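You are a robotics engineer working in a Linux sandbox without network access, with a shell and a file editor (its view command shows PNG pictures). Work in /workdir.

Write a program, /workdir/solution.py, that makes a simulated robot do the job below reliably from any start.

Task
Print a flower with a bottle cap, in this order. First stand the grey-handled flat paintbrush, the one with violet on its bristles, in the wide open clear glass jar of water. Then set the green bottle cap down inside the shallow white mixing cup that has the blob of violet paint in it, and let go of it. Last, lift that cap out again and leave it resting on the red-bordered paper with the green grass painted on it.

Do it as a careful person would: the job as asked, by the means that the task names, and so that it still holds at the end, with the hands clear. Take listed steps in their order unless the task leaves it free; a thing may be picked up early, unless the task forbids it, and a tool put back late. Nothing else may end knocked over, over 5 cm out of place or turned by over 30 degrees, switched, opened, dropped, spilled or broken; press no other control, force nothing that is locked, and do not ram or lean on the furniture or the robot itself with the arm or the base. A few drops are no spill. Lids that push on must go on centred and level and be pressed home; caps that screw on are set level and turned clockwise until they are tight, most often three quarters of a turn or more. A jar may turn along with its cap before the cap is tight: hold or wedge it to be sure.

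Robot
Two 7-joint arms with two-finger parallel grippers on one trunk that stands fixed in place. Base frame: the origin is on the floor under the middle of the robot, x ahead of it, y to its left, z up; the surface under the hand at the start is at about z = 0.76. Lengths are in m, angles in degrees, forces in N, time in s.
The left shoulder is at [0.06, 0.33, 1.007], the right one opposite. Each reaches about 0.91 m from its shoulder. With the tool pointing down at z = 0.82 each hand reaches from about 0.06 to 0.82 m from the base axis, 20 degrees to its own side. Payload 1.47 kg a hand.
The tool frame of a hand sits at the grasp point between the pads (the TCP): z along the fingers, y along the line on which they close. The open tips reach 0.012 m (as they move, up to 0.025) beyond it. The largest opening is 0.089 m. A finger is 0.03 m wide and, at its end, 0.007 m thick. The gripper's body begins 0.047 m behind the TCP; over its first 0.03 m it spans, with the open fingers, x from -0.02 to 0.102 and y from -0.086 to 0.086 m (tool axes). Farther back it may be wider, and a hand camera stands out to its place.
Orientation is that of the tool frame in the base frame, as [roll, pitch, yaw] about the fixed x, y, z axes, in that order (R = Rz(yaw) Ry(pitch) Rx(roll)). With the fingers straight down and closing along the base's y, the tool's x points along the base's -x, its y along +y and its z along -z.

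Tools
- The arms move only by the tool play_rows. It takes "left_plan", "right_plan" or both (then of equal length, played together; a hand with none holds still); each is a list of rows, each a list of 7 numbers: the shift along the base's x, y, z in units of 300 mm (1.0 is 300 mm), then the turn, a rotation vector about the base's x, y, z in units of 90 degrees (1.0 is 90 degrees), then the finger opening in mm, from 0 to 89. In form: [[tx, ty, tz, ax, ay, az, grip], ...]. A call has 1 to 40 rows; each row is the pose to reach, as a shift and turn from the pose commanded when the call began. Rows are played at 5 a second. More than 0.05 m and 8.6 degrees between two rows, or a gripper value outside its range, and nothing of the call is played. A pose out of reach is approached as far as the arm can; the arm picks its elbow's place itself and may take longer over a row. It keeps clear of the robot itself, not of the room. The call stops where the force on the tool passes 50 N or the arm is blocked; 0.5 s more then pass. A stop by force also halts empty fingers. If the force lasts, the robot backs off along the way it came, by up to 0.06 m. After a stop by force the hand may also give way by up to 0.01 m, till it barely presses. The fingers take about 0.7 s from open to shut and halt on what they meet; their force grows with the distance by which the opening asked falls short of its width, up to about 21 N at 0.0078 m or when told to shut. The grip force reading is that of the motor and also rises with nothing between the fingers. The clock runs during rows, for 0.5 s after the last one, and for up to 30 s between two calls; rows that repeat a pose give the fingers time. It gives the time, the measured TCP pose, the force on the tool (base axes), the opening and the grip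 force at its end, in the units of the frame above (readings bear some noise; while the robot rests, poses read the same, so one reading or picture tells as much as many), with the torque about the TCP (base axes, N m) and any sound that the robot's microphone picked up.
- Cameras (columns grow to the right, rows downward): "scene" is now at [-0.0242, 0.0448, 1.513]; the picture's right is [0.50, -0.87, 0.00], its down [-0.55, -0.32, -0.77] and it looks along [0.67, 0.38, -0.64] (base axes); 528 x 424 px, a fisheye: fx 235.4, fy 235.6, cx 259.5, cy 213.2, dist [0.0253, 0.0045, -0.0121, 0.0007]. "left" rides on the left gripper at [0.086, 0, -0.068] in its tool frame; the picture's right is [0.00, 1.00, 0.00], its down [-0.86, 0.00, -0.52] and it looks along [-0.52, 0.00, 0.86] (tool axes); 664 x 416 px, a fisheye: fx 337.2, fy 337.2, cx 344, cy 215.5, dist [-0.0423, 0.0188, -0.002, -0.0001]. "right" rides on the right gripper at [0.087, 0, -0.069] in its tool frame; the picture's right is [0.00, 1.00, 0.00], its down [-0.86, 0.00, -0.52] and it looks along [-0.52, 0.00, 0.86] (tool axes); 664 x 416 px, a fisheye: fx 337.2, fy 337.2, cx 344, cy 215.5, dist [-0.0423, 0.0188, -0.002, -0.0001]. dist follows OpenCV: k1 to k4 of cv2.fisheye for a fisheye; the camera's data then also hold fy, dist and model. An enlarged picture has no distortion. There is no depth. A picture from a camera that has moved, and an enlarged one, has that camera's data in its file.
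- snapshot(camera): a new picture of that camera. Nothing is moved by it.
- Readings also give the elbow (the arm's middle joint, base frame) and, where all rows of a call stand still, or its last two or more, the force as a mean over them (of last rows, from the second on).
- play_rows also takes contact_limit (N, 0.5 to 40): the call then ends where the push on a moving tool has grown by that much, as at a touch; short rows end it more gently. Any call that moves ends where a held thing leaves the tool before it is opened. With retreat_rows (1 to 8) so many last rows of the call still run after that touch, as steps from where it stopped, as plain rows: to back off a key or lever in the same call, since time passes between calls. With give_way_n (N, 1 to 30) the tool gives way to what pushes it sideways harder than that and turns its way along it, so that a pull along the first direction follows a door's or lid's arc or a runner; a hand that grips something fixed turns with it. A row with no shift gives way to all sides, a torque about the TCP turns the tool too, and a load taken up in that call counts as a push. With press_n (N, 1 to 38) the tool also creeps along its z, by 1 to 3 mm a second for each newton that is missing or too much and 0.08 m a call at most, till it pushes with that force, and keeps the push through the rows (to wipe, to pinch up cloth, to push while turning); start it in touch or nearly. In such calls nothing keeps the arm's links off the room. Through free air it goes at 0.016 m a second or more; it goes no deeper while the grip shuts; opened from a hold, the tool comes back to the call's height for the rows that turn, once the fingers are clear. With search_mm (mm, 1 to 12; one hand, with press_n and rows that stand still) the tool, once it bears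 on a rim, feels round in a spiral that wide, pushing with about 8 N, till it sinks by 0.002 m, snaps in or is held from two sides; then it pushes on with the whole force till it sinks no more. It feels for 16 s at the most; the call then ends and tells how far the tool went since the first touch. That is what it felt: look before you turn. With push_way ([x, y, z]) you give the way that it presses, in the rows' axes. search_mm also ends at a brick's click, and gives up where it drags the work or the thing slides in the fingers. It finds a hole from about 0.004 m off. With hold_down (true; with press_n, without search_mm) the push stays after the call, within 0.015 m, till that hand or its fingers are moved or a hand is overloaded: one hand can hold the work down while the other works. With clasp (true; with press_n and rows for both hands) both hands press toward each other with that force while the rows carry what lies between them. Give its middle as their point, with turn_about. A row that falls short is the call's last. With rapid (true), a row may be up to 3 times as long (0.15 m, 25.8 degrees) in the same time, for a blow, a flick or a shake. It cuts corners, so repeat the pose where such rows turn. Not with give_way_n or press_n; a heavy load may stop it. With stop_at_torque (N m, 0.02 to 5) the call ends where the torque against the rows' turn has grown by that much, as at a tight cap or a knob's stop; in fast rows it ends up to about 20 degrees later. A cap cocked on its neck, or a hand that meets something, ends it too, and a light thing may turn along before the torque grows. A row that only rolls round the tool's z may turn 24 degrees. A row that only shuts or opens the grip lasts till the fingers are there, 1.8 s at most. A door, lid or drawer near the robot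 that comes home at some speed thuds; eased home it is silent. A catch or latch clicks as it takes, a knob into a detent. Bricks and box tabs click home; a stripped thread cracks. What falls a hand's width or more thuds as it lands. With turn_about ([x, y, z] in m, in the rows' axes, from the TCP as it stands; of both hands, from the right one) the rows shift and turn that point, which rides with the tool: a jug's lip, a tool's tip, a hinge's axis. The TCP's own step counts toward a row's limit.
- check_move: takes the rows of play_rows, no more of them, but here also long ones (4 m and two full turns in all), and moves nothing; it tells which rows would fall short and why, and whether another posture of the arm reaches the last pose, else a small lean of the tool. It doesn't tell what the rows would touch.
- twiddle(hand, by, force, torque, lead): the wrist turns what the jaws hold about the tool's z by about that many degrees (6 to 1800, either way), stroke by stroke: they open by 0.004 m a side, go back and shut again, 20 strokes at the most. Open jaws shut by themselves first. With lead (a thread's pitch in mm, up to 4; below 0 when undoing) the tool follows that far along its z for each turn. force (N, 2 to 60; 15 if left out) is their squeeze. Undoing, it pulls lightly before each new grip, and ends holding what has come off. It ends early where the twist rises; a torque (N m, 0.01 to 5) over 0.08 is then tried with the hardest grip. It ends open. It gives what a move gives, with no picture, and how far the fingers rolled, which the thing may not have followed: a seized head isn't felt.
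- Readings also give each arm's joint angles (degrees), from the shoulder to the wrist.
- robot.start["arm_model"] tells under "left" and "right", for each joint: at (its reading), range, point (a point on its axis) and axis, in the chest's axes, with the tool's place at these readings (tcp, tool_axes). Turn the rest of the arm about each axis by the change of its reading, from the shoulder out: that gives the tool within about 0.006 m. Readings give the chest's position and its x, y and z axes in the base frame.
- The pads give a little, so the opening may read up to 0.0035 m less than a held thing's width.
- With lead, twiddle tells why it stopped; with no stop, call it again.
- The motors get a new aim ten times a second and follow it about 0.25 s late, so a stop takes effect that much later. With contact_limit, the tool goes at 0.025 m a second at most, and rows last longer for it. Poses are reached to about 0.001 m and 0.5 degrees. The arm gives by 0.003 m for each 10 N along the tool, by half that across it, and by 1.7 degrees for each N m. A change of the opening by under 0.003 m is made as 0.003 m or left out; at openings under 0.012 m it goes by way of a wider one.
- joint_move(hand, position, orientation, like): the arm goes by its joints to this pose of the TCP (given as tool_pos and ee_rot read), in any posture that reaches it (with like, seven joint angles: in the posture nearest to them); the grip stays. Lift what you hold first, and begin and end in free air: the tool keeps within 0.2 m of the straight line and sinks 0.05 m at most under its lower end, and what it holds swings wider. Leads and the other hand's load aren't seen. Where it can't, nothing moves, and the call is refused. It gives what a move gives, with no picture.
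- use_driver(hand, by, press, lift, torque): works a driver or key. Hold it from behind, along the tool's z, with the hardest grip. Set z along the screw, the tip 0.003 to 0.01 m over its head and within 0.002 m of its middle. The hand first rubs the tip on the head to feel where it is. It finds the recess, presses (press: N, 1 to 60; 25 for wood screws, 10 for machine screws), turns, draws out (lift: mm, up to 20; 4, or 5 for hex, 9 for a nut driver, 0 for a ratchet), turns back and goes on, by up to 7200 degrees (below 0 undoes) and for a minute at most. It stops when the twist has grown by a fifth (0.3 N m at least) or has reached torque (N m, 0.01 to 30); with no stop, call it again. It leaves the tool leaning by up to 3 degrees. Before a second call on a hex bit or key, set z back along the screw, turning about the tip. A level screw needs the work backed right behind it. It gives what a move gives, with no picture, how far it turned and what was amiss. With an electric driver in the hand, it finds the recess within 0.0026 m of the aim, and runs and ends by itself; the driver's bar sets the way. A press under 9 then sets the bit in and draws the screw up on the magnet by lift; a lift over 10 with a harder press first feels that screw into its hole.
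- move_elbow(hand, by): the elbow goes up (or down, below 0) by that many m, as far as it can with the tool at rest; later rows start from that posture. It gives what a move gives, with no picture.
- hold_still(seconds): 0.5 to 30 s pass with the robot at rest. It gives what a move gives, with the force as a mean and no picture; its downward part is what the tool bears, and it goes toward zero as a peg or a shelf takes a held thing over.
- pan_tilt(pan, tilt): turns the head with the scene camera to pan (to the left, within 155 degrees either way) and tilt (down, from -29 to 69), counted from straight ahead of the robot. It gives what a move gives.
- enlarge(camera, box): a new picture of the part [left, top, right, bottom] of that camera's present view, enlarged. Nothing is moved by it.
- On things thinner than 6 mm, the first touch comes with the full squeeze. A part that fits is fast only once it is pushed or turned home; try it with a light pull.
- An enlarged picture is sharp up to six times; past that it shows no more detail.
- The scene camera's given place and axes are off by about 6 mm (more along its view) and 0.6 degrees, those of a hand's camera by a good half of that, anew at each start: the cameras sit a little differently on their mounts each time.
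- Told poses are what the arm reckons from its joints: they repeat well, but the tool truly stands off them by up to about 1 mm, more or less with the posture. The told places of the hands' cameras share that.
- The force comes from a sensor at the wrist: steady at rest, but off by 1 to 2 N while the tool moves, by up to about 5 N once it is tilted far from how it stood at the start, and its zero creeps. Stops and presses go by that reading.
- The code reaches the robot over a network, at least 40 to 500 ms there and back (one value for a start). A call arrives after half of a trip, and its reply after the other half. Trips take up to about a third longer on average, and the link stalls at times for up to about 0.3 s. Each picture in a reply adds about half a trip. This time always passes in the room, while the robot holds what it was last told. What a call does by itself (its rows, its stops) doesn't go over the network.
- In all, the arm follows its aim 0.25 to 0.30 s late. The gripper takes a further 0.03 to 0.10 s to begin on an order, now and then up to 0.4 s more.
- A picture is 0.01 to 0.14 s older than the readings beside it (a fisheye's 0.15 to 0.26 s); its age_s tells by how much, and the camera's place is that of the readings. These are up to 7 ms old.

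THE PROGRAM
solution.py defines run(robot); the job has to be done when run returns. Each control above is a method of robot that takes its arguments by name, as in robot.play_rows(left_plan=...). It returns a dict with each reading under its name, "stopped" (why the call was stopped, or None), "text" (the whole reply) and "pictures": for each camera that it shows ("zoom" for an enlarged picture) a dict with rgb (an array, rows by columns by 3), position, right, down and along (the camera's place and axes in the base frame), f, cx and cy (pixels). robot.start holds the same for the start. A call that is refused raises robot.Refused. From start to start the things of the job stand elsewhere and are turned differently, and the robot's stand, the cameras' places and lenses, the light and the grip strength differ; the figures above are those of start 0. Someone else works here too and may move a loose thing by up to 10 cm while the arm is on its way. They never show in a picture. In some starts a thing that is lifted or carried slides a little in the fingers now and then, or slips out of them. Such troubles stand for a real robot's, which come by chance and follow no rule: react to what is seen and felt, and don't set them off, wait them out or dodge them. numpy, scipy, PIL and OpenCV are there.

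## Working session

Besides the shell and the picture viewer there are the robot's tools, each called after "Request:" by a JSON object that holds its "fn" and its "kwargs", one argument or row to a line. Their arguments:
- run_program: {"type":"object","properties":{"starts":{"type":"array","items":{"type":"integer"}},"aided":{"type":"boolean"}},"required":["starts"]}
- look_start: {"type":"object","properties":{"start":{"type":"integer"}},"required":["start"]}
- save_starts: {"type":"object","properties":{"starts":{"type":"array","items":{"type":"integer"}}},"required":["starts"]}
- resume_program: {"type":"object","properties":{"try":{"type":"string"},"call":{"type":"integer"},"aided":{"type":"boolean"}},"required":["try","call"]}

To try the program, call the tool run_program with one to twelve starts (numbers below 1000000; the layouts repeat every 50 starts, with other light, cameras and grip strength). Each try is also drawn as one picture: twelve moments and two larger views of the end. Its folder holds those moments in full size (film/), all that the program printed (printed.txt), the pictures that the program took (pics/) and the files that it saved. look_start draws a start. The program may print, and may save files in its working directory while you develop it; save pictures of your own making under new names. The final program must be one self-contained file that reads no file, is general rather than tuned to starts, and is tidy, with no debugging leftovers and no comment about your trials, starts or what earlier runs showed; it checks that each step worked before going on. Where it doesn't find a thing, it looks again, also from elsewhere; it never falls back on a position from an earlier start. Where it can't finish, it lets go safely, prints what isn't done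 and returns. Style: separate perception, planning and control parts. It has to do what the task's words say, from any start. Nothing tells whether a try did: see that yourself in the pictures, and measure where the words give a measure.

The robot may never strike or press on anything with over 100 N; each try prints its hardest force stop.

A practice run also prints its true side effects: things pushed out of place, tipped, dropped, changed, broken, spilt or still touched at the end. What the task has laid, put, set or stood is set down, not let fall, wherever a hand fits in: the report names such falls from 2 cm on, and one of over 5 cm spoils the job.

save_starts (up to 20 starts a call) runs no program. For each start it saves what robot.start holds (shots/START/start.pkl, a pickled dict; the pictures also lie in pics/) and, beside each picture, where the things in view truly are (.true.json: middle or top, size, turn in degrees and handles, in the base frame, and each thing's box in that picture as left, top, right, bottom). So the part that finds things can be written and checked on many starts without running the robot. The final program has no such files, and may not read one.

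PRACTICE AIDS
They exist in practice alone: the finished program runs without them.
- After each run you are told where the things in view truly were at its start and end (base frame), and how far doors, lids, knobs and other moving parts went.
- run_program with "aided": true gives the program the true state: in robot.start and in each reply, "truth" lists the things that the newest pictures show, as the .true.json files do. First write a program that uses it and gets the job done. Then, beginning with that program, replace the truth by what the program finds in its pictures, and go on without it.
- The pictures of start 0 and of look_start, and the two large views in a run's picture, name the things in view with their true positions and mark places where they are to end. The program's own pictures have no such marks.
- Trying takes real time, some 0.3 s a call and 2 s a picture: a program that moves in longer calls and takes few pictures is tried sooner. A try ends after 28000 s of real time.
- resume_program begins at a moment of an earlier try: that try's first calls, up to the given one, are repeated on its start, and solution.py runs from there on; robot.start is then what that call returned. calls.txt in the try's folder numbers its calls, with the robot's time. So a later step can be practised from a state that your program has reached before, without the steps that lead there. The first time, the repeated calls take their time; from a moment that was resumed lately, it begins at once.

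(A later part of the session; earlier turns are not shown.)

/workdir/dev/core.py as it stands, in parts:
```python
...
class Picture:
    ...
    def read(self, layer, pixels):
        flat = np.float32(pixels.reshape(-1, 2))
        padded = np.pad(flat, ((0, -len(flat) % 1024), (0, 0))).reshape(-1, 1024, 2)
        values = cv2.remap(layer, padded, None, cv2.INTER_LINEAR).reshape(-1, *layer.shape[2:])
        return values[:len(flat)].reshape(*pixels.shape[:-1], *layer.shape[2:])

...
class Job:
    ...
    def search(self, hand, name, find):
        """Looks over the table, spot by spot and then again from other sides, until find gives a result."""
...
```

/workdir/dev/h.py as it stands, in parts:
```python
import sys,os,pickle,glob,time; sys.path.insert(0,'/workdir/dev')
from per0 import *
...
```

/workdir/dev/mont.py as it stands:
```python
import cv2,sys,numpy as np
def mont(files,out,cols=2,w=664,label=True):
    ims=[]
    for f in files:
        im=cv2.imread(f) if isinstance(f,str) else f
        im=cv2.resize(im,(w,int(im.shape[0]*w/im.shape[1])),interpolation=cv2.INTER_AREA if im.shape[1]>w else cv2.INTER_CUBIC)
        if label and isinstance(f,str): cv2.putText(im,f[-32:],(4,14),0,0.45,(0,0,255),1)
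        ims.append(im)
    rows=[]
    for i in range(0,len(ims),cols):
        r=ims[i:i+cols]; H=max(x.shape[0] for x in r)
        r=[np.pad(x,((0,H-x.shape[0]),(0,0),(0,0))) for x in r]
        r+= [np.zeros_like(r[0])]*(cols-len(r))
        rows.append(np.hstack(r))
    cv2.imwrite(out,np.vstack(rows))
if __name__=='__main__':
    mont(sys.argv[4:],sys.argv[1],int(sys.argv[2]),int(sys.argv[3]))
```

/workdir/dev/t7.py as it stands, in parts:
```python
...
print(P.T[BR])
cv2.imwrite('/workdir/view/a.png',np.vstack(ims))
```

View /workdir/runs/011_start72/film.png

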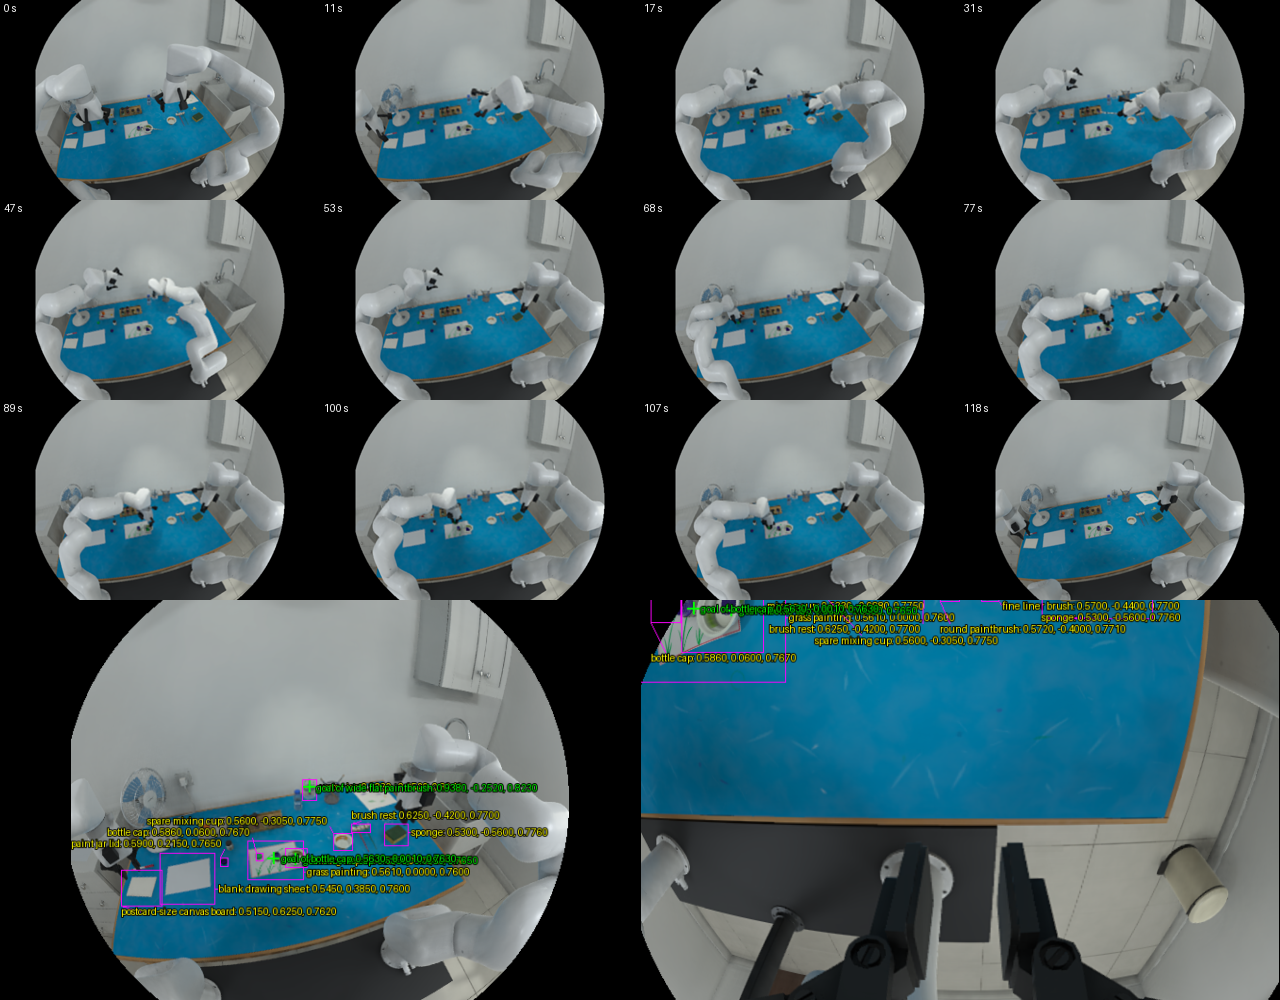

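Request:
{"fn": "run_program", "kwargs": {
  "starts": [58,60,61,62,63,65,67,68,69,70,71,74]
}}

```text
start 58: the program ran to its end; ended at 119 s after 76 calls; force stops 0; side effects: none; picture: runs/012_start58/film.png
truly, at the start (base frame, m): wide flat paintbrush middle [0.563, -0.021, 0.794], turned 66.0 degrees; water jar middle [0.804, -0.154, 0.804], turned -151.0 degrees; bottle cap middle [0.429, 0.117, 0.766], turned 29.0 degrees; mixing cup middle [0.583, 0.013, 0.775], turned -90.0 degrees; grass painting middle [0.611, 0.1, 0.76], its own corners [[0.537, 0.203, 0.76], [0.54, -0.008, 0.76], [0.688, -0.004, 0.76], [0.687, 0.205, 0.76]], 100% lying open
truly, at the end (base frame, m): wide flat paintbrush middle [0.822, -0.162, 0.845], turned 160.0 degrees; water jar middle [0.804, -0.154, 0.804], turned -151.0 degrees; bottle cap middle [0.641, 0.159, 0.767], turned 43.0 degrees; mixing cup middle [0.583, 0.015, 0.775], turned -90.0 degrees; grass painting middle [0.611, 0.099, 0.76], its own corners [[0.538, 0.203, 0.76], [0.54, -0.008, 0.76], [0.687, -0.005, 0.76], [0.688, 0.204, 0.76]], 100% lying open; sponge middle [0.58, -0.46, 0.776]; blank drawing sheet middle [0.595, 0.485, 0.76], its own corners [[0.514, 0.585, 0.76], [0.529, 0.375, 0.76], [0.676, 0.385, 0.76], [0.661, 0.595, 0.76]], 100% lying open; fine liner brush middle [0.621, -0.34, 0.77], turned 0.0 degrees; round paintbrush middle [0.622, -0.3, 0.771], turned 0.0 degrees; paint jar lid middle [0.64, 0.315, 0.765], turned -70.0 degrees; pen drawer middle [0.454, 0.48, 0.656], slid to 0.0 (shut 0.0, open 0.32)
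truly, parts that move: pen drawer slides from 0 (shut) to 320 (open) mm: 0 at the start, 0 to 0 on the way, 0 at the end; spare paint drawer slides from 0 (shut) to 320 (open) mm: 0 at the start, 0 to 0 on the way, 0 at the end
Done: stand the brush in the water jar
Done: set the cap down in the mixing cup
Done: leave the cap on the grass paper

start 60: the program ran to its end; ended at 120 s after 76 calls; force stops 0; side effects: none; picture: runs/012_start60/film.png
truly, at the start (base frame, m): wide flat paintbrush middle [0.563, -0.071, 0.794], turned 66.0 degrees; water jar middle [0.807, -0.375, 0.804], turned -123.0 degrees; bottle cap middle [0.436, 0.156, 0.766], turned -102.0 degrees; mixing cup middle [0.583, -0.037, 0.775], turned -90.0 degrees; grass painting middle [0.611, 0.049, 0.76], its own corners [[0.537, 0.153, 0.76], [0.54, -0.058, 0.76], [0.688, -0.055, 0.76], [0.687, 0.155, 0.76]], 100% lying open; violet paint jar middle [0.605, 0.033, 0.779], turned -98.0 degrees
truly, at the end (base frame, m): water jar middle [0.807, -0.375, 0.804], turned -123.0 degrees; bottle cap middle [0.638, 0.106, 0.767], turned -97.0 degrees; mixing cup middle [0.579, -0.04, 0.775], turned -90.0 degrees; grass painting middle [0.611, 0.049, 0.76], its own corners [[0.537, 0.152, 0.76], [0.54, -0.059, 0.76], [0.687, -0.056, 0.76], [0.687, 0.154, 0.76]], 100% lying open; sponge middle [0.58, -0.51, 0.776]; blank drawing sheet middle [0.595, 0.435, 0.76], its own corners [[0.514, 0.534, 0.76], [0.529, 0.325, 0.76], [0.676, 0.335, 0.76], [0.662, 0.545, 0.76]], 100% lying open; fine liner brush middle [0.62, -0.39, 0.77], turned 0.0 degrees; round paintbrush middle [0.622, -0.35, 0.771], turned 0.0 degrees; spare mixing cup middle [0.61, -0.255, 0.775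], turned -50.0 degrees; pen drawer middle [0.454, 0.43, 0.656], slid to 0.0 (shut 0.0, open 0.32); spare paint drawer middle [0.453, -0.33, 0.656], slid to 0.0 (shut 0.0, open 0.32); brush rest middle [0.675, -0.37, 0.77], turned -90.0 degrees
truly, parts that move: pen drawer slides from 0 (shut) to 320 (open) mm: 0 at the start, 0 to 0 on the way, 0 at the end; spare paint drawer slides from 0 (shut) to 320 (open) mm: 0 at the start, 0 to 0 on the way, 0 at the end
Done: stand the brush in the water jar
Done: set the cap down in the mixing cup
Done: leave the cap on the grass paper

start 61: the program ran to its end; ended at 115 s after 77 calls; force stops 0; side effects: none; picture: runs/012_start61/film.png
truly, at the start (base frame, m): wide flat paintbrush middle [0.613, -0.021, 0.794], turned 66.0 degrees; water jar middle [0.832, -0.274, 0.804], turned 6.0 degrees; bottle cap middle [0.512, 0.296, 0.766], turned 58.0 degrees; mixing cup middle [0.633, 0.013, 0.775], turned -90.0 degrees; grass painting middle [0.661, 0.1, 0.76], its own corners [[0.587, 0.203, 0.76], [0.59, -0.008, 0.76], [0.738, -0.004, 0.76], [0.737, 0.205, 0.76]], 100% lying open; violet paint jar middle [0.655, 0.083, 0.779], turned -98.0 degrees
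truly, at the end (base frame, m): water jar middle [0.832, -0.274, 0.804], turned 6.0 degrees; bottle cap middle [0.691, 0.155, 0.767], turned 51.0 degrees; mixing cup middle [0.63, 0.011, 0.775], turned -88.0 degrees; grass painting middle [0.661, 0.1, 0.76], its own corners [[0.587, 0.203, 0.76], [0.591, -0.007, 0.76], [0.738, -0.003, 0.76], [0.737, 0.206, 0.76]], 100% lying open; sponge middle [0.63, -0.46, 0.776]; blank drawing sheet middle [0.645, 0.485, 0.76], its own corners [[0.564, 0.585, 0.76], [0.579, 0.375, 0.76], [0.726, 0.385, 0.76], [0.711, 0.595, 0.76]], 100% lying open; fine liner brush middle [0.671, -0.34, 0.77], turned 0.0 degrees
truly, parts that move: spare paint drawer slides from 0 (shut) to 320 (open) mm: 0 at the start, 0 to 0 on the way, 0 at the end; pen drawer slides from 0 (shut) to 320 (open) mm: 0 at the start, 0 to 0 on the way, 0 at the end
Done: stand the brush in the water jar
Done: set the cap down in the mixing cup
Done: leave the cap on the grass paper

start 62: the program ran to its end; ended at 112 s after 76 calls; force stops 0; side effects: none; picture: runs/012_start62/film.png
truly, at the start (base frame, m): wide flat paintbrush middle [0.613, -0.121, 0.794], turned 66.0 degrees; water jar middle [0.779, -0.312, 0.804], turned 61.0 degrees; bottle cap middle [0.462, 0.213, 0.766], turned 44.0 degrees; mixing cup middle [0.633, -0.087, 0.775], turned -90.0 degrees; grass painting middle [0.661, -0.001, 0.76], its own corners [[0.587, 0.103, 0.76], [0.59, -0.108, 0.76], [0.738, -0.105, 0.76], [0.737, 0.105, 0.76]], 100% lying open; spare mixing cup middle [0.66, -0.305, 0.775], turned -50.0 degrees; violet paint jar middle [0.655, -0.017, 0.779], turned -98.0 degrees
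truly, at the end (base frame, m): water jar middle [0.779, -0.312, 0.804], turned 61.0 degrees; bottle cap middle [0.689, 0.057, 0.767], turned 37.0 degrees; mixing cup middle [0.632, -0.088, 0.775], turned -90.0 degrees; grass painting middle [0.661, -0.001, 0.76], its own corners [[0.587, 0.103, 0.76], [0.59, -0.108, 0.76], [0.738, -0.105, 0.76], [0.737, 0.105, 0.76]], 100% lying open; sponge middle [0.63, -0.56, 0.776]; blank drawing sheet middle [0.645, 0.385, 0.76], its own corners [[0.564, 0.484, 0.76], [0.579, 0.275, 0.76], [0.726, 0.285, 0.76], [0.712, 0.495, 0.76]], 100% lying open; fine liner brush middle [0.67, -0.44, 0.77], turned 0.0 degrees; round paintbrush middle [0.672, -0.4, 0.771], turned 0.0 degrees; spare mixing cup middle [0.66, -0.305, 0.775], turned -50.0 degrees; spare paint drawer middle [0.503, -0.38, 0.656], slid to 0.0 (shut 0.0, open 0.32); pen drawer middle [0.504, 0.38, 0.656], slid to 0.0 (shut 0.0, open 0.32)
truly, parts that move: pen drawer slides from 0 (shut) to 320 (open) mm: 0 at the start, 0 to 0 on the way, 0 at the end; spare paint drawer slides from 0 (shut) to 320 (open) mm: 0 at the start, 0 to 0 on the way, 0 at the end
Done: stand the brush in the water jar
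Done: set the cap down in the mixing cup
Done: leave the cap on the grass paper

start 63: the program ran to its end; ended at 127 s after 77 calls; force stops 0; side effects: none; picture: runs/012_start63/film.png
truly, at the start (base frame, m): wide flat paintbrush middle [0.613, -0.071, 0.794], turned 66.0 degrees; water jar middle [0.859, -0.198, 0.804], turned -60.0 degrees; bottle cap middle [0.513, 0.089, 0.766], turned -167.0 degrees; mixing cup middle [0.633, -0.037, 0.775], turned -90.0 degrees; grass painting middle [0.661, 0.049, 0.76], its own corners [[0.587, 0.153, 0.76], [0.59, -0.058, 0.76], [0.738, -0.055, 0.76], [0.737, 0.155, 0.76]], 100% lying open; violet paint jar middle [0.655, 0.033, 0.779], turned -98.0 degrees; paint jar lid middle [0.69, 0.265, 0.765], turned -70.0 degrees; spare mixing cup middle [0.66, -0.255, 0.775], turned -50.0 degrees; paint jar lid middle [0.765, 0.235, 0.794], turned -80.0 degrees; round paintbrush middle [0.672, -0.35, 0.771], turned 0.0 degrees; blank drawing sheet middle [0.645, 0.435, 0.76], its own corners [[0.564, 0.534, 0.76], [0.579, 0.325, 0.76], [0.726, 0.335, 0.76], [0.712, 0.545, 0.76]], 100% lying open; fine liner brush middle [0.67, -0.39, 0.77], turned 0.0 degrees; white paint jar middle [0.765, 0.235, 0.779], turned -80.0 degrees
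truly, at the end (base frame, m): water jar middle [0.859, -0.198, 0.804], turned -60.0 degrees; bottle cap middle [0.69, 0.105, 0.767], turned -159.0 degrees; mixing cup middle [0.634, -0.036, 0.775], turned -90.0 degrees; grass painting middle [0.661, 0.049, 0.76], its own corners [[0.587, 0.153, 0.76], [0.59, -0.058, 0.76], [0.738, -0.055, 0.76], [0.737, 0.155, 0.76]], 100% lying open; sponge middle [0.63, -0.51, 0.776]; blank drawing sheet middle [0.645, 0.435, 0.76], its own corners [[0.564, 0.534, 0.76], [0.579, 0.325, 0.76], [0.726, 0.335, 0.76], [0.712, 0.545, 0.76]], 100% lying open; fine liner brush middle [0.67, -0.39, 0.77], turned 0.0 degrees; pen drawer middle [0.504, 0.43, 0.656], slid to 0.0 (shut 0.0, open 0.32); round paintbrush middle [0.672, -0.35, 0.771], turned 0.0 degrees
truly, parts that move: pen drawer slides from 0 (shut) to 320 (open) mm: 0 at the start, 0 to 0 on the way, 0 at the end; spare paint drawer slides from 0 (shut) to 320 (open) mm: 0 at the start, 0 to 0 on the way, 0 at the end
Done: stand the brush in the water jar
Done: set the cap down in the mixing cup
Done: leave the cap on the grass paper

start 65: the program ran to its end; ended at 114 s after 76 calls; force stops 0; side effects: none; picture: runs/012_start65/film.png
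truly, at the start (base frame, m): wide flat paintbrush middle [0.563, -0.071, 0.794], turned 66.0 degrees; water jar middle [0.776, -0.28, 0.804], turned 42.0 degrees; bottle cap middle [0.412, 0.158, 0.766], turned 155.0 degrees; mixing cup middle [0.583, -0.037, 0.775], turned -90.0 degrees; grass painting middle [0.611, 0.05, 0.76], its own corners [[0.537, 0.153, 0.76], [0.54, -0.058, 0.76], [0.688, -0.054, 0.76], [0.687, 0.155, 0.76]], 100% lying open; violet paint jar middle [0.605, 0.033, 0.779], turned -98.0 degrees; paint jar lid middle [0.64, 0.265, 0.765], turned -70.0 degrees; paint jar lid middle [0.715, 0.235, 0.794], turned -80.0 degrees
truly, at the end (base frame, m): water jar middle [0.776, -0.28, 0.804], turned 42.0 degrees; bottle cap middle [0.64, 0.106, 0.767], turned 172.0 degrees; mixing cup middle [0.581, -0.039, 0.775], turned -90.0 degrees; grass painting middle [0.61, 0.048, 0.76], its own corners [[0.537, 0.152, 0.76], [0.54, -0.059, 0.76], [0.687, -0.056, 0.76], [0.687, 0.154, 0.76]], 100% lying open; sponge middle [0.58, -0.51, 0.776]; blank drawing sheet middle [0.595, 0.435, 0.76], its own corners [[0.514, 0.535, 0.76], [0.529, 0.325, 0.76], [0.676, 0.335, 0.76], [0.661, 0.545, 0.76]], 100% lying open; fine liner brush middle [0.621, -0.39, 0.77], turned 0.0 degrees; round paintbrush middle [0.622, -0.35, 0.771], turned 0.0 degrees; spare mixing cup middle [0.61, -0.255, 0.775], turned -50.0 degrees; pen drawer middle [0.454, 0.43, 0.656], slid to 0.0 (shut 0.0, open 0.32); spare paint drawer middle [0.454, -0.33, 0.656], slid to 0.0 (shut 0.0, open 0.32); brush rest middle [0.675, -0.37, 0.77], turned -90.0 degrees
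truly, parts that move: pen drawer slides from 0 (shut) to 320 (open) mm: 0 at the start, 0 to 0 on the way, 0 at the end; spare paint drawer slides from 0 (shut) to 320 (open) mm: 0 at the start, 0 to 0 on the way, 0 at the end
Done: stand the brush in the water jar
Done: set the cap down in the mixing cup
Done: leave the cap on the grass paper

start 67: the program ran to its end; ended at 122 s after 76 calls; force stops 0; side effects: none; picture: runs/012_start67/film.png
truly, at the start (base frame, m): wide flat paintbrush middle [0.563, -0.121, 0.794], turned 66.0 degrees; water jar middle [0.777, -0.213, 0.804], turned 63.0 degrees; bottle cap middle [0.375, 0.303, 0.766], turned -24.0 degrees; mixing cup middle [0.583, -0.087, 0.775], turned -90.0 degrees; grass painting middle [0.611, -0.001, 0.76], its own corners [[0.537, 0.103, 0.76], [0.54, -0.108, 0.76], [0.688, -0.105, 0.76], [0.687, 0.105, 0.76]], 100% lying open; spare mixing cup middle [0.61, -0.305, 0.775], turned -50.0 degrees
truly, at the end (base frame, m): wide flat paintbrush middle [0.758, -0.211, 0.845], turned -4.0 degrees; water jar middle [0.777, -0.213, 0.804], turned 63.0 degrees; bottle cap middle [0.639, 0.059, 0.767], turned -45.0 degrees; mixing cup middle [0.584, -0.086, 0.775], turned -90.0 degrees; grass painting middle [0.611, -0.001, 0.76], its own corners [[0.537, 0.103, 0.76], [0.54, -0.108, 0.76], [0.688, -0.105, 0.76], [0.687, 0.105, 0.76]], 100% lying open; blank drawing sheet middle [0.595, 0.385, 0.76], its own corners [[0.514, 0.484, 0.76], [0.529, 0.275, 0.76], [0.676, 0.285, 0.76], [0.662, 0.495, 0.76]], 100% lying open; sponge middle [0.58, -0.56, 0.776]; fine liner brush middle [0.62, -0.44, 0.77], turned 0.0 degrees; round paintbrush middle [0.622, -0.4,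 0.771], turned 0.0 degrees; spare mixing cup middle [0.61, -0.305, 0.775], turned -50.0 degrees; postcard-size canvas board middle [0.565, 0.625, 0.762], turned -95.0 degrees; spare paint drawer middle [0.453, -0.38, 0.656], slid to 0.0 (shut 0.0, open 0.32); brush rest middle [0.675, -0.42, 0.77], turned -90.0 degrees
truly, parts that move: pen drawer slides from 0 (shut) to 320 (open) mm: 0 at the start, 0 to 0 on the way, 0 at the end; spare paint drawer slides from 0 (shut) to 320 (open) mm: 0 at the start, 0 to 0 on the way, 0 at the end
Done: stand the brush in the water jar
Done: set the cap down in the mixing cup
Done: leave the cap on the grass paper

start 68: the program ran to its end; ended at 111 s after 76 calls; force stops 0; side effects: none; picture: runs/012_start68/film.png
truly, at the start (base frame, m): wide flat paintbrush middle [0.563, -0.071, 0.794], turned 66.0 degrees; water jar middle [0.78, -0.143, 0.804], turned -25.0 degrees; bottle cap middle [0.368, 0.371, 0.766], turned 8.0 degrees; mixing cup middle [0.583, -0.037, 0.775], turned -90.0 degrees; grass painting middle [0.611, 0.05, 0.76], its own corners [[0.537, 0.153, 0.76], [0.54, -0.058, 0.76], [0.688, -0.054, 0.76], [0.687, 0.155, 0.76]], 100% lying open; paint jar lid middle [0.64, 0.265, 0.765], turned -70.0 degrees; violet paint jar middle [0.605, 0.033, 0.779], turned -98.0 degrees; paint jar lid middle [0.715, 0.235, 0.794], turned -80.0 degrees; blank drawing sheet middle [0.595, 0.435, 0.76], its own corners [[0.514, 0.535, 0.76], [0.529, 0.325, 0.76], [0.676, 0.335, 0.76], [0.661, 0.545, 0.76]], 100% lying open; white paint jar middle [0.715, 0.235, 0.779], turned -80.0 degrees
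truly, at the end (base frame, m): wide flat paintbrush middle [0.763, -0.134, 0.845], turned -21.0 degrees; water jar middle [0.78, -0.143, 0.804], turned -25.0 degrees; bottle cap middle [0.64, 0.107, 0.767], turned -22.0 degrees; mixing cup middle [0.583, -0.038, 0.775], turned -90.0 degrees; grass painting middle [0.611, 0.05, 0.76], its own corners [[0.537, 0.153, 0.76], [0.54, -0.058, 0.76], [0.688, -0.054, 0.76], [0.687, 0.155, 0.76]], 100% lying open; sponge middle [0.58, -0.51, 0.776]; blank drawing sheet middle [0.595, 0.435, 0.76], its own corners [[0.514, 0.535, 0.76], [0.529, 0.325, 0.76], [0.676, 0.335, 0.76], [0.661, 0.545, 0.76]], 100% lying open; fine liner brush middle [0.621, -0.39, 0.77], turned 0.0 degrees; round paintbrush middle [0.622, -0.35, 0.771], turned 0.0 degrees; spare mixing cup middle [0.61, -0.255, 0.775], turned -50.0 degrees; spare paint drawer middle [0.454, -0.33, 0.656], slid to 0.0 (shut 0.0, open 0.32); brush rest middle [0.675, -0.37, 0.77], turned -90.0 degrees; paint jar lid middle [0.64, 0.265, 0.765], turned -70.0 degrees
truly, parts that move: spare paint drawer slides from 0 (shut) to 320 (open) mm: 0 at the start, 0 to 0 on the way, 0 at the end
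Done: stand the brush in the water jar
Done: set the cap down in the mixing cup
Done: leave the cap on the grass paper

start 69: the program ran to its end; ended at 132 s after 76 calls; force stops 0; side effects: none; picture: runs/012_start69/film.png
truly, at the start (base frame, m): wide flat paintbrush middle [0.563, -0.071, 0.794], turned 66.0 degrees; water jar middle [0.714, -0.142, 0.804], turned -87.0 degrees; bottle cap middle [0.33, 0.231, 0.766], turned 140.0 degrees; mixing cup middle [0.583, -0.037, 0.775], turned -90.0 degrees; grass painting middle [0.611, 0.049, 0.76], its own corners [[0.537, 0.153, 0.76], [0.54, -0.058, 0.76], [0.688, -0.055, 0.76], [0.687, 0.155, 0.76]], 100% lying open; spare mixing cup middle [0.61, -0.255, 0.775], turned -50.0 degrees; violet paint jar middle [0.605, 0.033, 0.779], turned -98.0 degrees
truly, at the end (base frame, m): wide flat paintbrush middle [0.695, -0.14, 0.845], turned -10.0 degrees; water jar middle [0.714, -0.142, 0.804], turned -87.0 degrees; bottle cap middle [0.64, 0.106, 0.767], turned 134.0 degrees; mixing cup middle [0.583, -0.039, 0.775], turned -90.0 degrees; grass painting middle [0.611, 0.05, 0.76], its own corners [[0.537, 0.153, 0.76], [0.541, -0.058, 0.76], [0.688, -0.054, 0.76], [0.687, 0.155, 0.76]], 100% lying open; sponge middle [0.58, -0.51, 0.776]; blank drawing sheet middle [0.595, 0.435, 0.76], its own corners [[0.514, 0.534, 0.76], [0.529, 0.325, 0.76], [0.676, 0.335, 0.76], [0.662, 0.545, 0.76]], 100% lying open; fine liner brush middle [0.62, -0.39, 0.77], turned 0.0 degrees; round paintbrush middle [0.622, -0.35, 0.771], turned 0.0 degrees; spare mixing cup middle [0.61, -0.255, 0.775], turned -50.0 degrees; spare paint drawer middle [0.453, -0.33, 0.656], slid to 0.0 (shut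 0.0, open 0.32); brush rest middle [0.675, -0.37, 0.77], turned -90.0 degrees; paint jar lid middle [0.64, 0.265, 0.765], turned -70.0 degrees
truly, parts that move: pen drawer slides from 0 (shut) to 320 (open) mm: 0 at the start, 0 to 0 on the way, 0 at the end; spare paint drawer slides from 0 (shut) to 320 (open) mm: 0 at the start, 0 to 0 on the way, 0 at the end
Done: stand the brush in the water jar
Done: set the cap down in the mixing cup
Done: leave the cap on the grass paper

start 70: the program ran to its end; ended at 138 s after 76 calls; force stops 0; side effects: none; picture: runs/012_start70/film.png
truly, at the start (base frame, m): wide flat paintbrush middle [0.563, -0.121, 0.794], turned 66.0 degrees; water jar middle [0.749, -0.211, 0.804], turned -139.0 degrees; bottle cap middle [0.444, 0.08, 0.766], turned 102.0 degrees; mixing cup middle [0.583, -0.087, 0.775], turned -90.0 degrees; grass painting middle [0.611, -0.001, 0.76], its own corners [[0.537, 0.103, 0.76], [0.54, -0.108, 0.76], [0.688, -0.105, 0.76], [0.687, 0.105, 0.76]], 100% lying open; spare mixing cup middle [0.61, -0.305, 0.775], turned -50.0 degrees; round paintbrush middle [0.622, -0.4, 0.771], turned 0.0 degrees; fine liner brush middle [0.62, -0.44, 0.77], turned 0.0 degrees; violet paint jar middle [0.605, -0.017, 0.779], turned -98.0 degrees; paint jar lid middle [0.64, 0.215, 0.765], turned -70.0 degrees; brush rest middle [0.675, -0.42, 0.77], turned -90.0 degrees
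truly, at the end (base frame, m): wide flat paintbrush middle [0.767, -0.205, 0.845], turned -162.0 degrees; water jar middle [0.749, -0.211, 0.804], turned -139.0 degrees; bottle cap middle [0.637, 0.057, 0.767], turned 109.0 degrees; mixing cup middle [0.583, -0.087, 0.775], turned -90.0 degrees; grass painting middle [0.611, -0.001, 0.76], its own corners [[0.537, 0.103, 0.76], [0.541, -0.108, 0.76], [0.688, -0.105, 0.76], [0.687, 0.105, 0.76]], 100% lying open; blank drawing sheet middle [0.595, 0.385, 0.76], its own corners [[0.514, 0.484, 0.76], [0.529, 0.275, 0.76], [0.676, 0.285, 0.76], [0.662, 0.495, 0.76]], 100% lying open; sponge middle [0.58, -0.56, 0.776]; fine liner brush middle [0.62, -0.44, 0.77], turned 0.0 degrees; round paintbrush middle [0.622, -0.4, 0.771], turned 0.0 degrees; spare mixing cup middle [0.61, -0.305, 0.775], turned -50.0 degrees; postcard-size canvas board middle [0.565, 0.625, 0.762], turned -95.0 degrees; pen drawer middle [0.454, 0.38, 0.656], slid to 0.0 (shut 0.0, open 0.32); spare paint drawer middle [0.453, -0.38, 0.656], slid to 0.0 (shut 0.0, open 0.32); brush rest middle [0.675, -0.42, 0.77], turned -90.0 degrees
truly, parts that move: pen drawer slides from 0 (shut) to 320 (open) mm: 0 at the start, 0 to 0 on the way, 0 at the end; spare paint drawer slides from 0 (shut) to 320 (open) mm: 0 at the start, 0 to 0 on the way, 0 at the end
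Done: stand the brush in the water jar
Done: set the cap down in the mixing cup
Done: leave the cap on the grass paper

start 71: the program ran to its end; ended at 125 s after 81 calls; force stops 0; side effects: none; picture: runs/012_start71/film.png
truly, at the start (base frame, m): wide flat paintbrush middle [0.513, -0.021, 0.794], turned 66.0 degrees; water jar middle [0.746, -0.041, 0.804], turned 86.0 degrees; bottle cap middle [0.354, 0.27, 0.766], turned -150.0 degrees; mixing cup middle [0.533, 0.013, 0.775], turned -90.0 degrees; grass painting middle [0.561, 0.1, 0.76], its own corners [[0.487, 0.203, 0.76], [0.49, -0.008, 0.76], [0.638, -0.004, 0.76], [0.637, 0.205, 0.76]], 100% lying open; spare mixing cup middle [0.56, -0.205, 0.775], turned -50.0 degrees; violet paint jar middle [0.555, 0.083, 0.779], turned -98.0 degrees
truly, at the end (base frame, m): wide flat paintbrush middle [0.727, -0.038, 0.845], turned -9.0 degrees; water jar middle [0.746, -0.041, 0.804], turned 86.0 degrees; bottle cap middle [0.586, 0.157, 0.767], turned -154.0 degrees; mixing cup middle [0.532, 0.012, 0.775], turned -90.0 degrees; grass painting middle [0.561, 0.1, 0.76], its own corners [[0.487, 0.203, 0.76], [0.49, -0.008, 0.76], [0.638, -0.005, 0.76], [0.637, 0.205, 0.76]], 100% lying open; sponge middle [0.53, -0.46, 0.776]; blank drawing sheet middle [0.545, 0.485, 0.76], its own corners [[0.464, 0.585, 0.76], [0.479, 0.375, 0.76], [0.626, 0.385, 0.76], [0.611, 0.595, 0.76]], 100% lying open; fine liner brush middle [0.571, -0.34, 0.77], turned 0.0 degrees; round paintbrush middle [0.572, -0.3, 0.771], turned 0.0 degrees; paint jar lid middle [0.59, 0.315, 0.765], turned -70.0 degrees; brush rest middle [0.625, -0.32, 0.77], turned -90.0 degrees; spare mixing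 cup middle [0.56, -0.205, 0.775], turned -50.0 degrees; paint jar lid middle [0.665, 0.285, 0.794], turned -80.0 degrees
Done: stand the brush in the water jar
Done: set the cap down in the mixing cup
Done: leave the cap on the grass paper

start 74: the program ran to its end; ended at 119 s after 76 calls; force stops 0; side effects: none; picture: runs/012_start74/film.png
truly, at the start (base frame, m): wide flat paintbrush middle [0.513, -0.021, 0.794], turned 66.0 degrees; water jar middle [0.778, -0.068, 0.804], turned 7.0 degrees; bottle cap middle [0.281, 0.352, 0.766], turned 27.0 degrees; mixing cup middle [0.533, 0.013, 0.775], turned -90.0 degrees; grass painting middle [0.561, 0.1, 0.76], its own corners [[0.487, 0.203, 0.76], [0.49, -0.008, 0.76], [0.638, -0.004, 0.76], [0.637, 0.205, 0.76]], 100% lying open; spare mixing cup middle [0.56, -0.205, 0.775], turned -50.0 degrees; violet paint jar middle [0.555, 0.083, 0.779], turned -98.0 degrees; round paintbrush middle [0.572, -0.3, 0.771], turned 0.0 degrees; fine liner brush middle [0.571, -0.34, 0.77], turned 0.0 degrees; brush rest middle [0.625, -0.32, 0.77], turned -90.0 degrees
truly, at the end (base frame, m): wide flat paintbrush middle [0.76, -0.061, 0.844], turned -20.0 degrees; water jar middle [0.778, -0.068, 0.804], turned 7.0 degrees; bottle cap middle [0.588, 0.158, 0.767], turned 3.0 degrees; mixing cup middle [0.533, 0.011, 0.775], turned -90.0 degrees; grass painting middle [0.561, 0.099, 0.76], its own corners [[0.487, 0.202, 0.76], [0.49, -0.008, 0.76], [0.637, -0.005, 0.76], [0.637, 0.204, 0.76]], 100% lying open; sponge middle [0.53, -0.46, 0.776]; blank drawing sheet middle [0.545, 0.485, 0.76], its own corners [[0.464, 0.585, 0.76], [0.479, 0.375, 0.76], [0.626, 0.385, 0.76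], [0.611, 0.595, 0.76]], 100% lying open; fine liner brush middle [0.571, -0.34, 0.77], turned 0.0 degrees; round paintbrush middle [0.572, -0.3, 0.771], turned 0.0 degrees; paint jar lid middle [0.59, 0.315, 0.765], turned -70.0 degrees; brush rest middle [0.625, -0.32, 0.77], turned -90.0 degrees; spare mixing cup middle [0.56, -0.205, 0.775], turned -50.0 degrees; paint jar lid middle [0.665, 0.285, 0.794], turned -80.0 degrees
Done: stand the brush in the water jar
Done: set the cap down in the mixing cup
Done: leave the cap on the grass paper
```

```bash
cd /workdir; cat > dev/sm.py <<'EOF'
import sys,re,glob,ast,numpy as np
for d in sorted(sum([glob.glob(f'/workdir/runs/{a}*') for a in sys.argv[1:]],[])):
    L=open(d+'/log.txt').read().split('\n'); out=[]
    def vals(n): return [np.array(ast.literal_eval(re.search(r'(\[.*\])',l).group(1))) for l in L if '> '+n+' [' in l]
    def spread(v): return int(round(1000*np.linalg.norm(np.ptp(np.array(v)[:,:2],axis=0)))) if len(v) else -1
    j=vals('find_jar'); b=vals('locate_brush'); cap=vals('find_cap'); cup=vals('find_cup')
    o=[re.search(r' o (\S+)',l).group(1) for l in L if re.search(r' r \[',l) and ' o 0.00' in l]
    st=[re.search(r' ([lr]) \[\S+ \S+ (\S+)\]',l).groups() for l in L if 'stopped' in l]
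    dev=''
    for i,l in enumerate(L):
        if 'find_bristles [' in l:
            m=re.search(r' r (\[.*?\]) (\[.*?\])',L[i-2])
            if m:
                from scipy.spatial.transform import Rotation as Rot
                p=np.array(ast.literal_eval(m.group(1))); R=Rot.from_euler('xyz',ast.literal_eval(m.group(2)),degrees=True).as_matrix()
                dev+=str((R.T@(np.array(ast.literal_eval(re.search(r'(\[.*\])',l).group(1)))-p)*1000).round()[::2].astype(int))
    print(d.split('/')[-1],'jar',spread(j[1:]),'brush z',[(round(x[0][2],3),round(x[1][2],3)) for x in b.copy()].__repr__().replace('np.float64',''),'cap',spread(cap[:3]),'cup',spread(cup),'o',o[:1],o[-1:],dev,' '.join(a+z for a,z in st),[l.strip() for l in L if '!!' in l or 'REFUSED' in l or 'sound' in l or 'Traceback' in l])
EOF
python3 dev/sm.py 011 012
cat > dev/fin.py <<'EOF'
import sys,re,glob,cv2; sys.path.insert(0,'/workdir/dev')
from mont import mont
key=sys.argv[1]; ims=[]
for d in sorted(sum([glob.glob(f'/workdir/runs/{a}*') for a in sys.argv[2:]],[])):
    L=open(d+'/log.txt').read().split('\n')
    i=[k for k,l in enumerate(L) if key in l]
    if not i: continue
    k=i[-1]
    while not L[k][:1].isdigit(): k-=1
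    f=glob.glob(f'{d}/pics/{int(L[k].split()[0]):03d}_*.png')[0]; im=cv2.imread(f); im=cv2.resize(im,(400,400*im.shape[0]//im.shape[1])); cv2.putText(im,d[-12:],(4,20),0,0.6,(0,0,255),2); ims.append(im)
mont(ims,'/workdir/view/a.png',5,320)
EOF
python3 dev/fin.py handle_in_jar 011 012
```

```text
011_start50 jar 5 brush z [((0.795), (0.028))] cap 2 cup 3 o ['0.0064'] ['0.0061'] [101 126][101 125] r0.9337 l0.7909 l0.7862 []
011_start72 jar 5 brush z [((0.797), (0.001))] cap 2 cup 7 o ['0.0063'] ['0.0063'] [100 120][101 120] r0.9239 l0.7909 l0.789 ['20 joint_move REFUSED it found no way there; nothing moved']
012_start58 jar 4 brush z [((0.807), (-0.074))] cap 3 cup 2 o ['0.0063'] ['0.0063'] [102 113][102 113] r0.9241 l0.7913 l0.7879 []
012_start60 jar 9 brush z [((0.8), (0.008))] cap 1 cup 4 o ['0.0065'] ['0.0065'] [101 121][101 120] r0.9282 l0.7902 l0.7889 []
012_start61 jar 13 brush z [((0.791), (0.023))] cap 2 cup 5 o ['0.0069'] ['0.0064'] [102 117][102 118] r0.9271 l0.7912 l0.7876 ['20 joint_move REFUSED it found no way there; nothing moved']
012_start62 jar 10 brush z [((0.788), (0.048))] cap 1 cup 3 o ['0.0064'] ['0.0064'] [103 119][104 119] r0.9276 l0.791 l0.7889 []
012_start63 jar 3 brush z [((0.797), (-0.027))] cap 2 cup 2 o ['0.0069'] ['0.0069'] [103 111][103 111] r0.9256 l0.791 l0.7887 ['20 joint_move REFUSED it found no way there; nothing moved']
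012_start65 jar 1 brush z [((0.795), (0.003))] cap 2 cup 3 o ['0.0067'] ['0.0063'] [104 117][104 114] r0.928 l0.7901 l0.7886 []
012_start67 jar 8 brush z [((0.793), (0.022))] cap 3 cup 4 o ['0.0063'] ['0.0063'] [103 120][103 119] r0.9317 l0.7901 l0.7879 []
012_start68 jar 2 brush z [((0.79), (0.045))] cap 3 cup 3 o ['0.0062'] ['0.0062'] [101 119][100 120] r0.9282 l0.7911 l0.7888 []
012_start69 jar 4 brush z [((0.796), (0.026))] cap 2 cup 4 o ['0.0064'] ['0.0064'] [100 123][101 122] r0.9296 l0.7875 l0.7885 []
012_start70 jar 3 brush z [((0.802), (-0.02))] cap 0 cup 1 o ['0.0063'] ['0.0061'] [101 117][100 117] r0.9287 l0.7906 l0.7872 []
012_start71 jar 4 brush z [((0.791), (0.039))] cap 3 cup 1 o ['0.0067'] ['0.0064'] [100 114][ 99 114] r0.9287 l0.7884 l0.7883 []
012_start74 jar 4 brush z [((0.798), (0.009))] cap 2 cup 4 o ['0.0065'] ['0.0065'] [100 117][100 116] r0.9282 l0.7904 l0.7882 []Traceback (most recent call last):
  File "/workdir/dev/fin.py", line 10, in <module>
    f=glob.glob(f'{d}/pics/{int(L[k].split()[0]):03d}_*.png')[0]; im=cv2.imread(f); im=cv2.resize(im,(400,400*im.shape[0]//im.shape[1])); cv2.putText(im,d[-12:],(4,20),0,0.6,(0,0,255),2); ims.append(im)
      ~~~~~~~~~~~~~~~~~~~~~~~~~~~~~~~~~~~~~~~~~~~~~~~~~~~~~~~^^^
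IndexError: list index out of range
```

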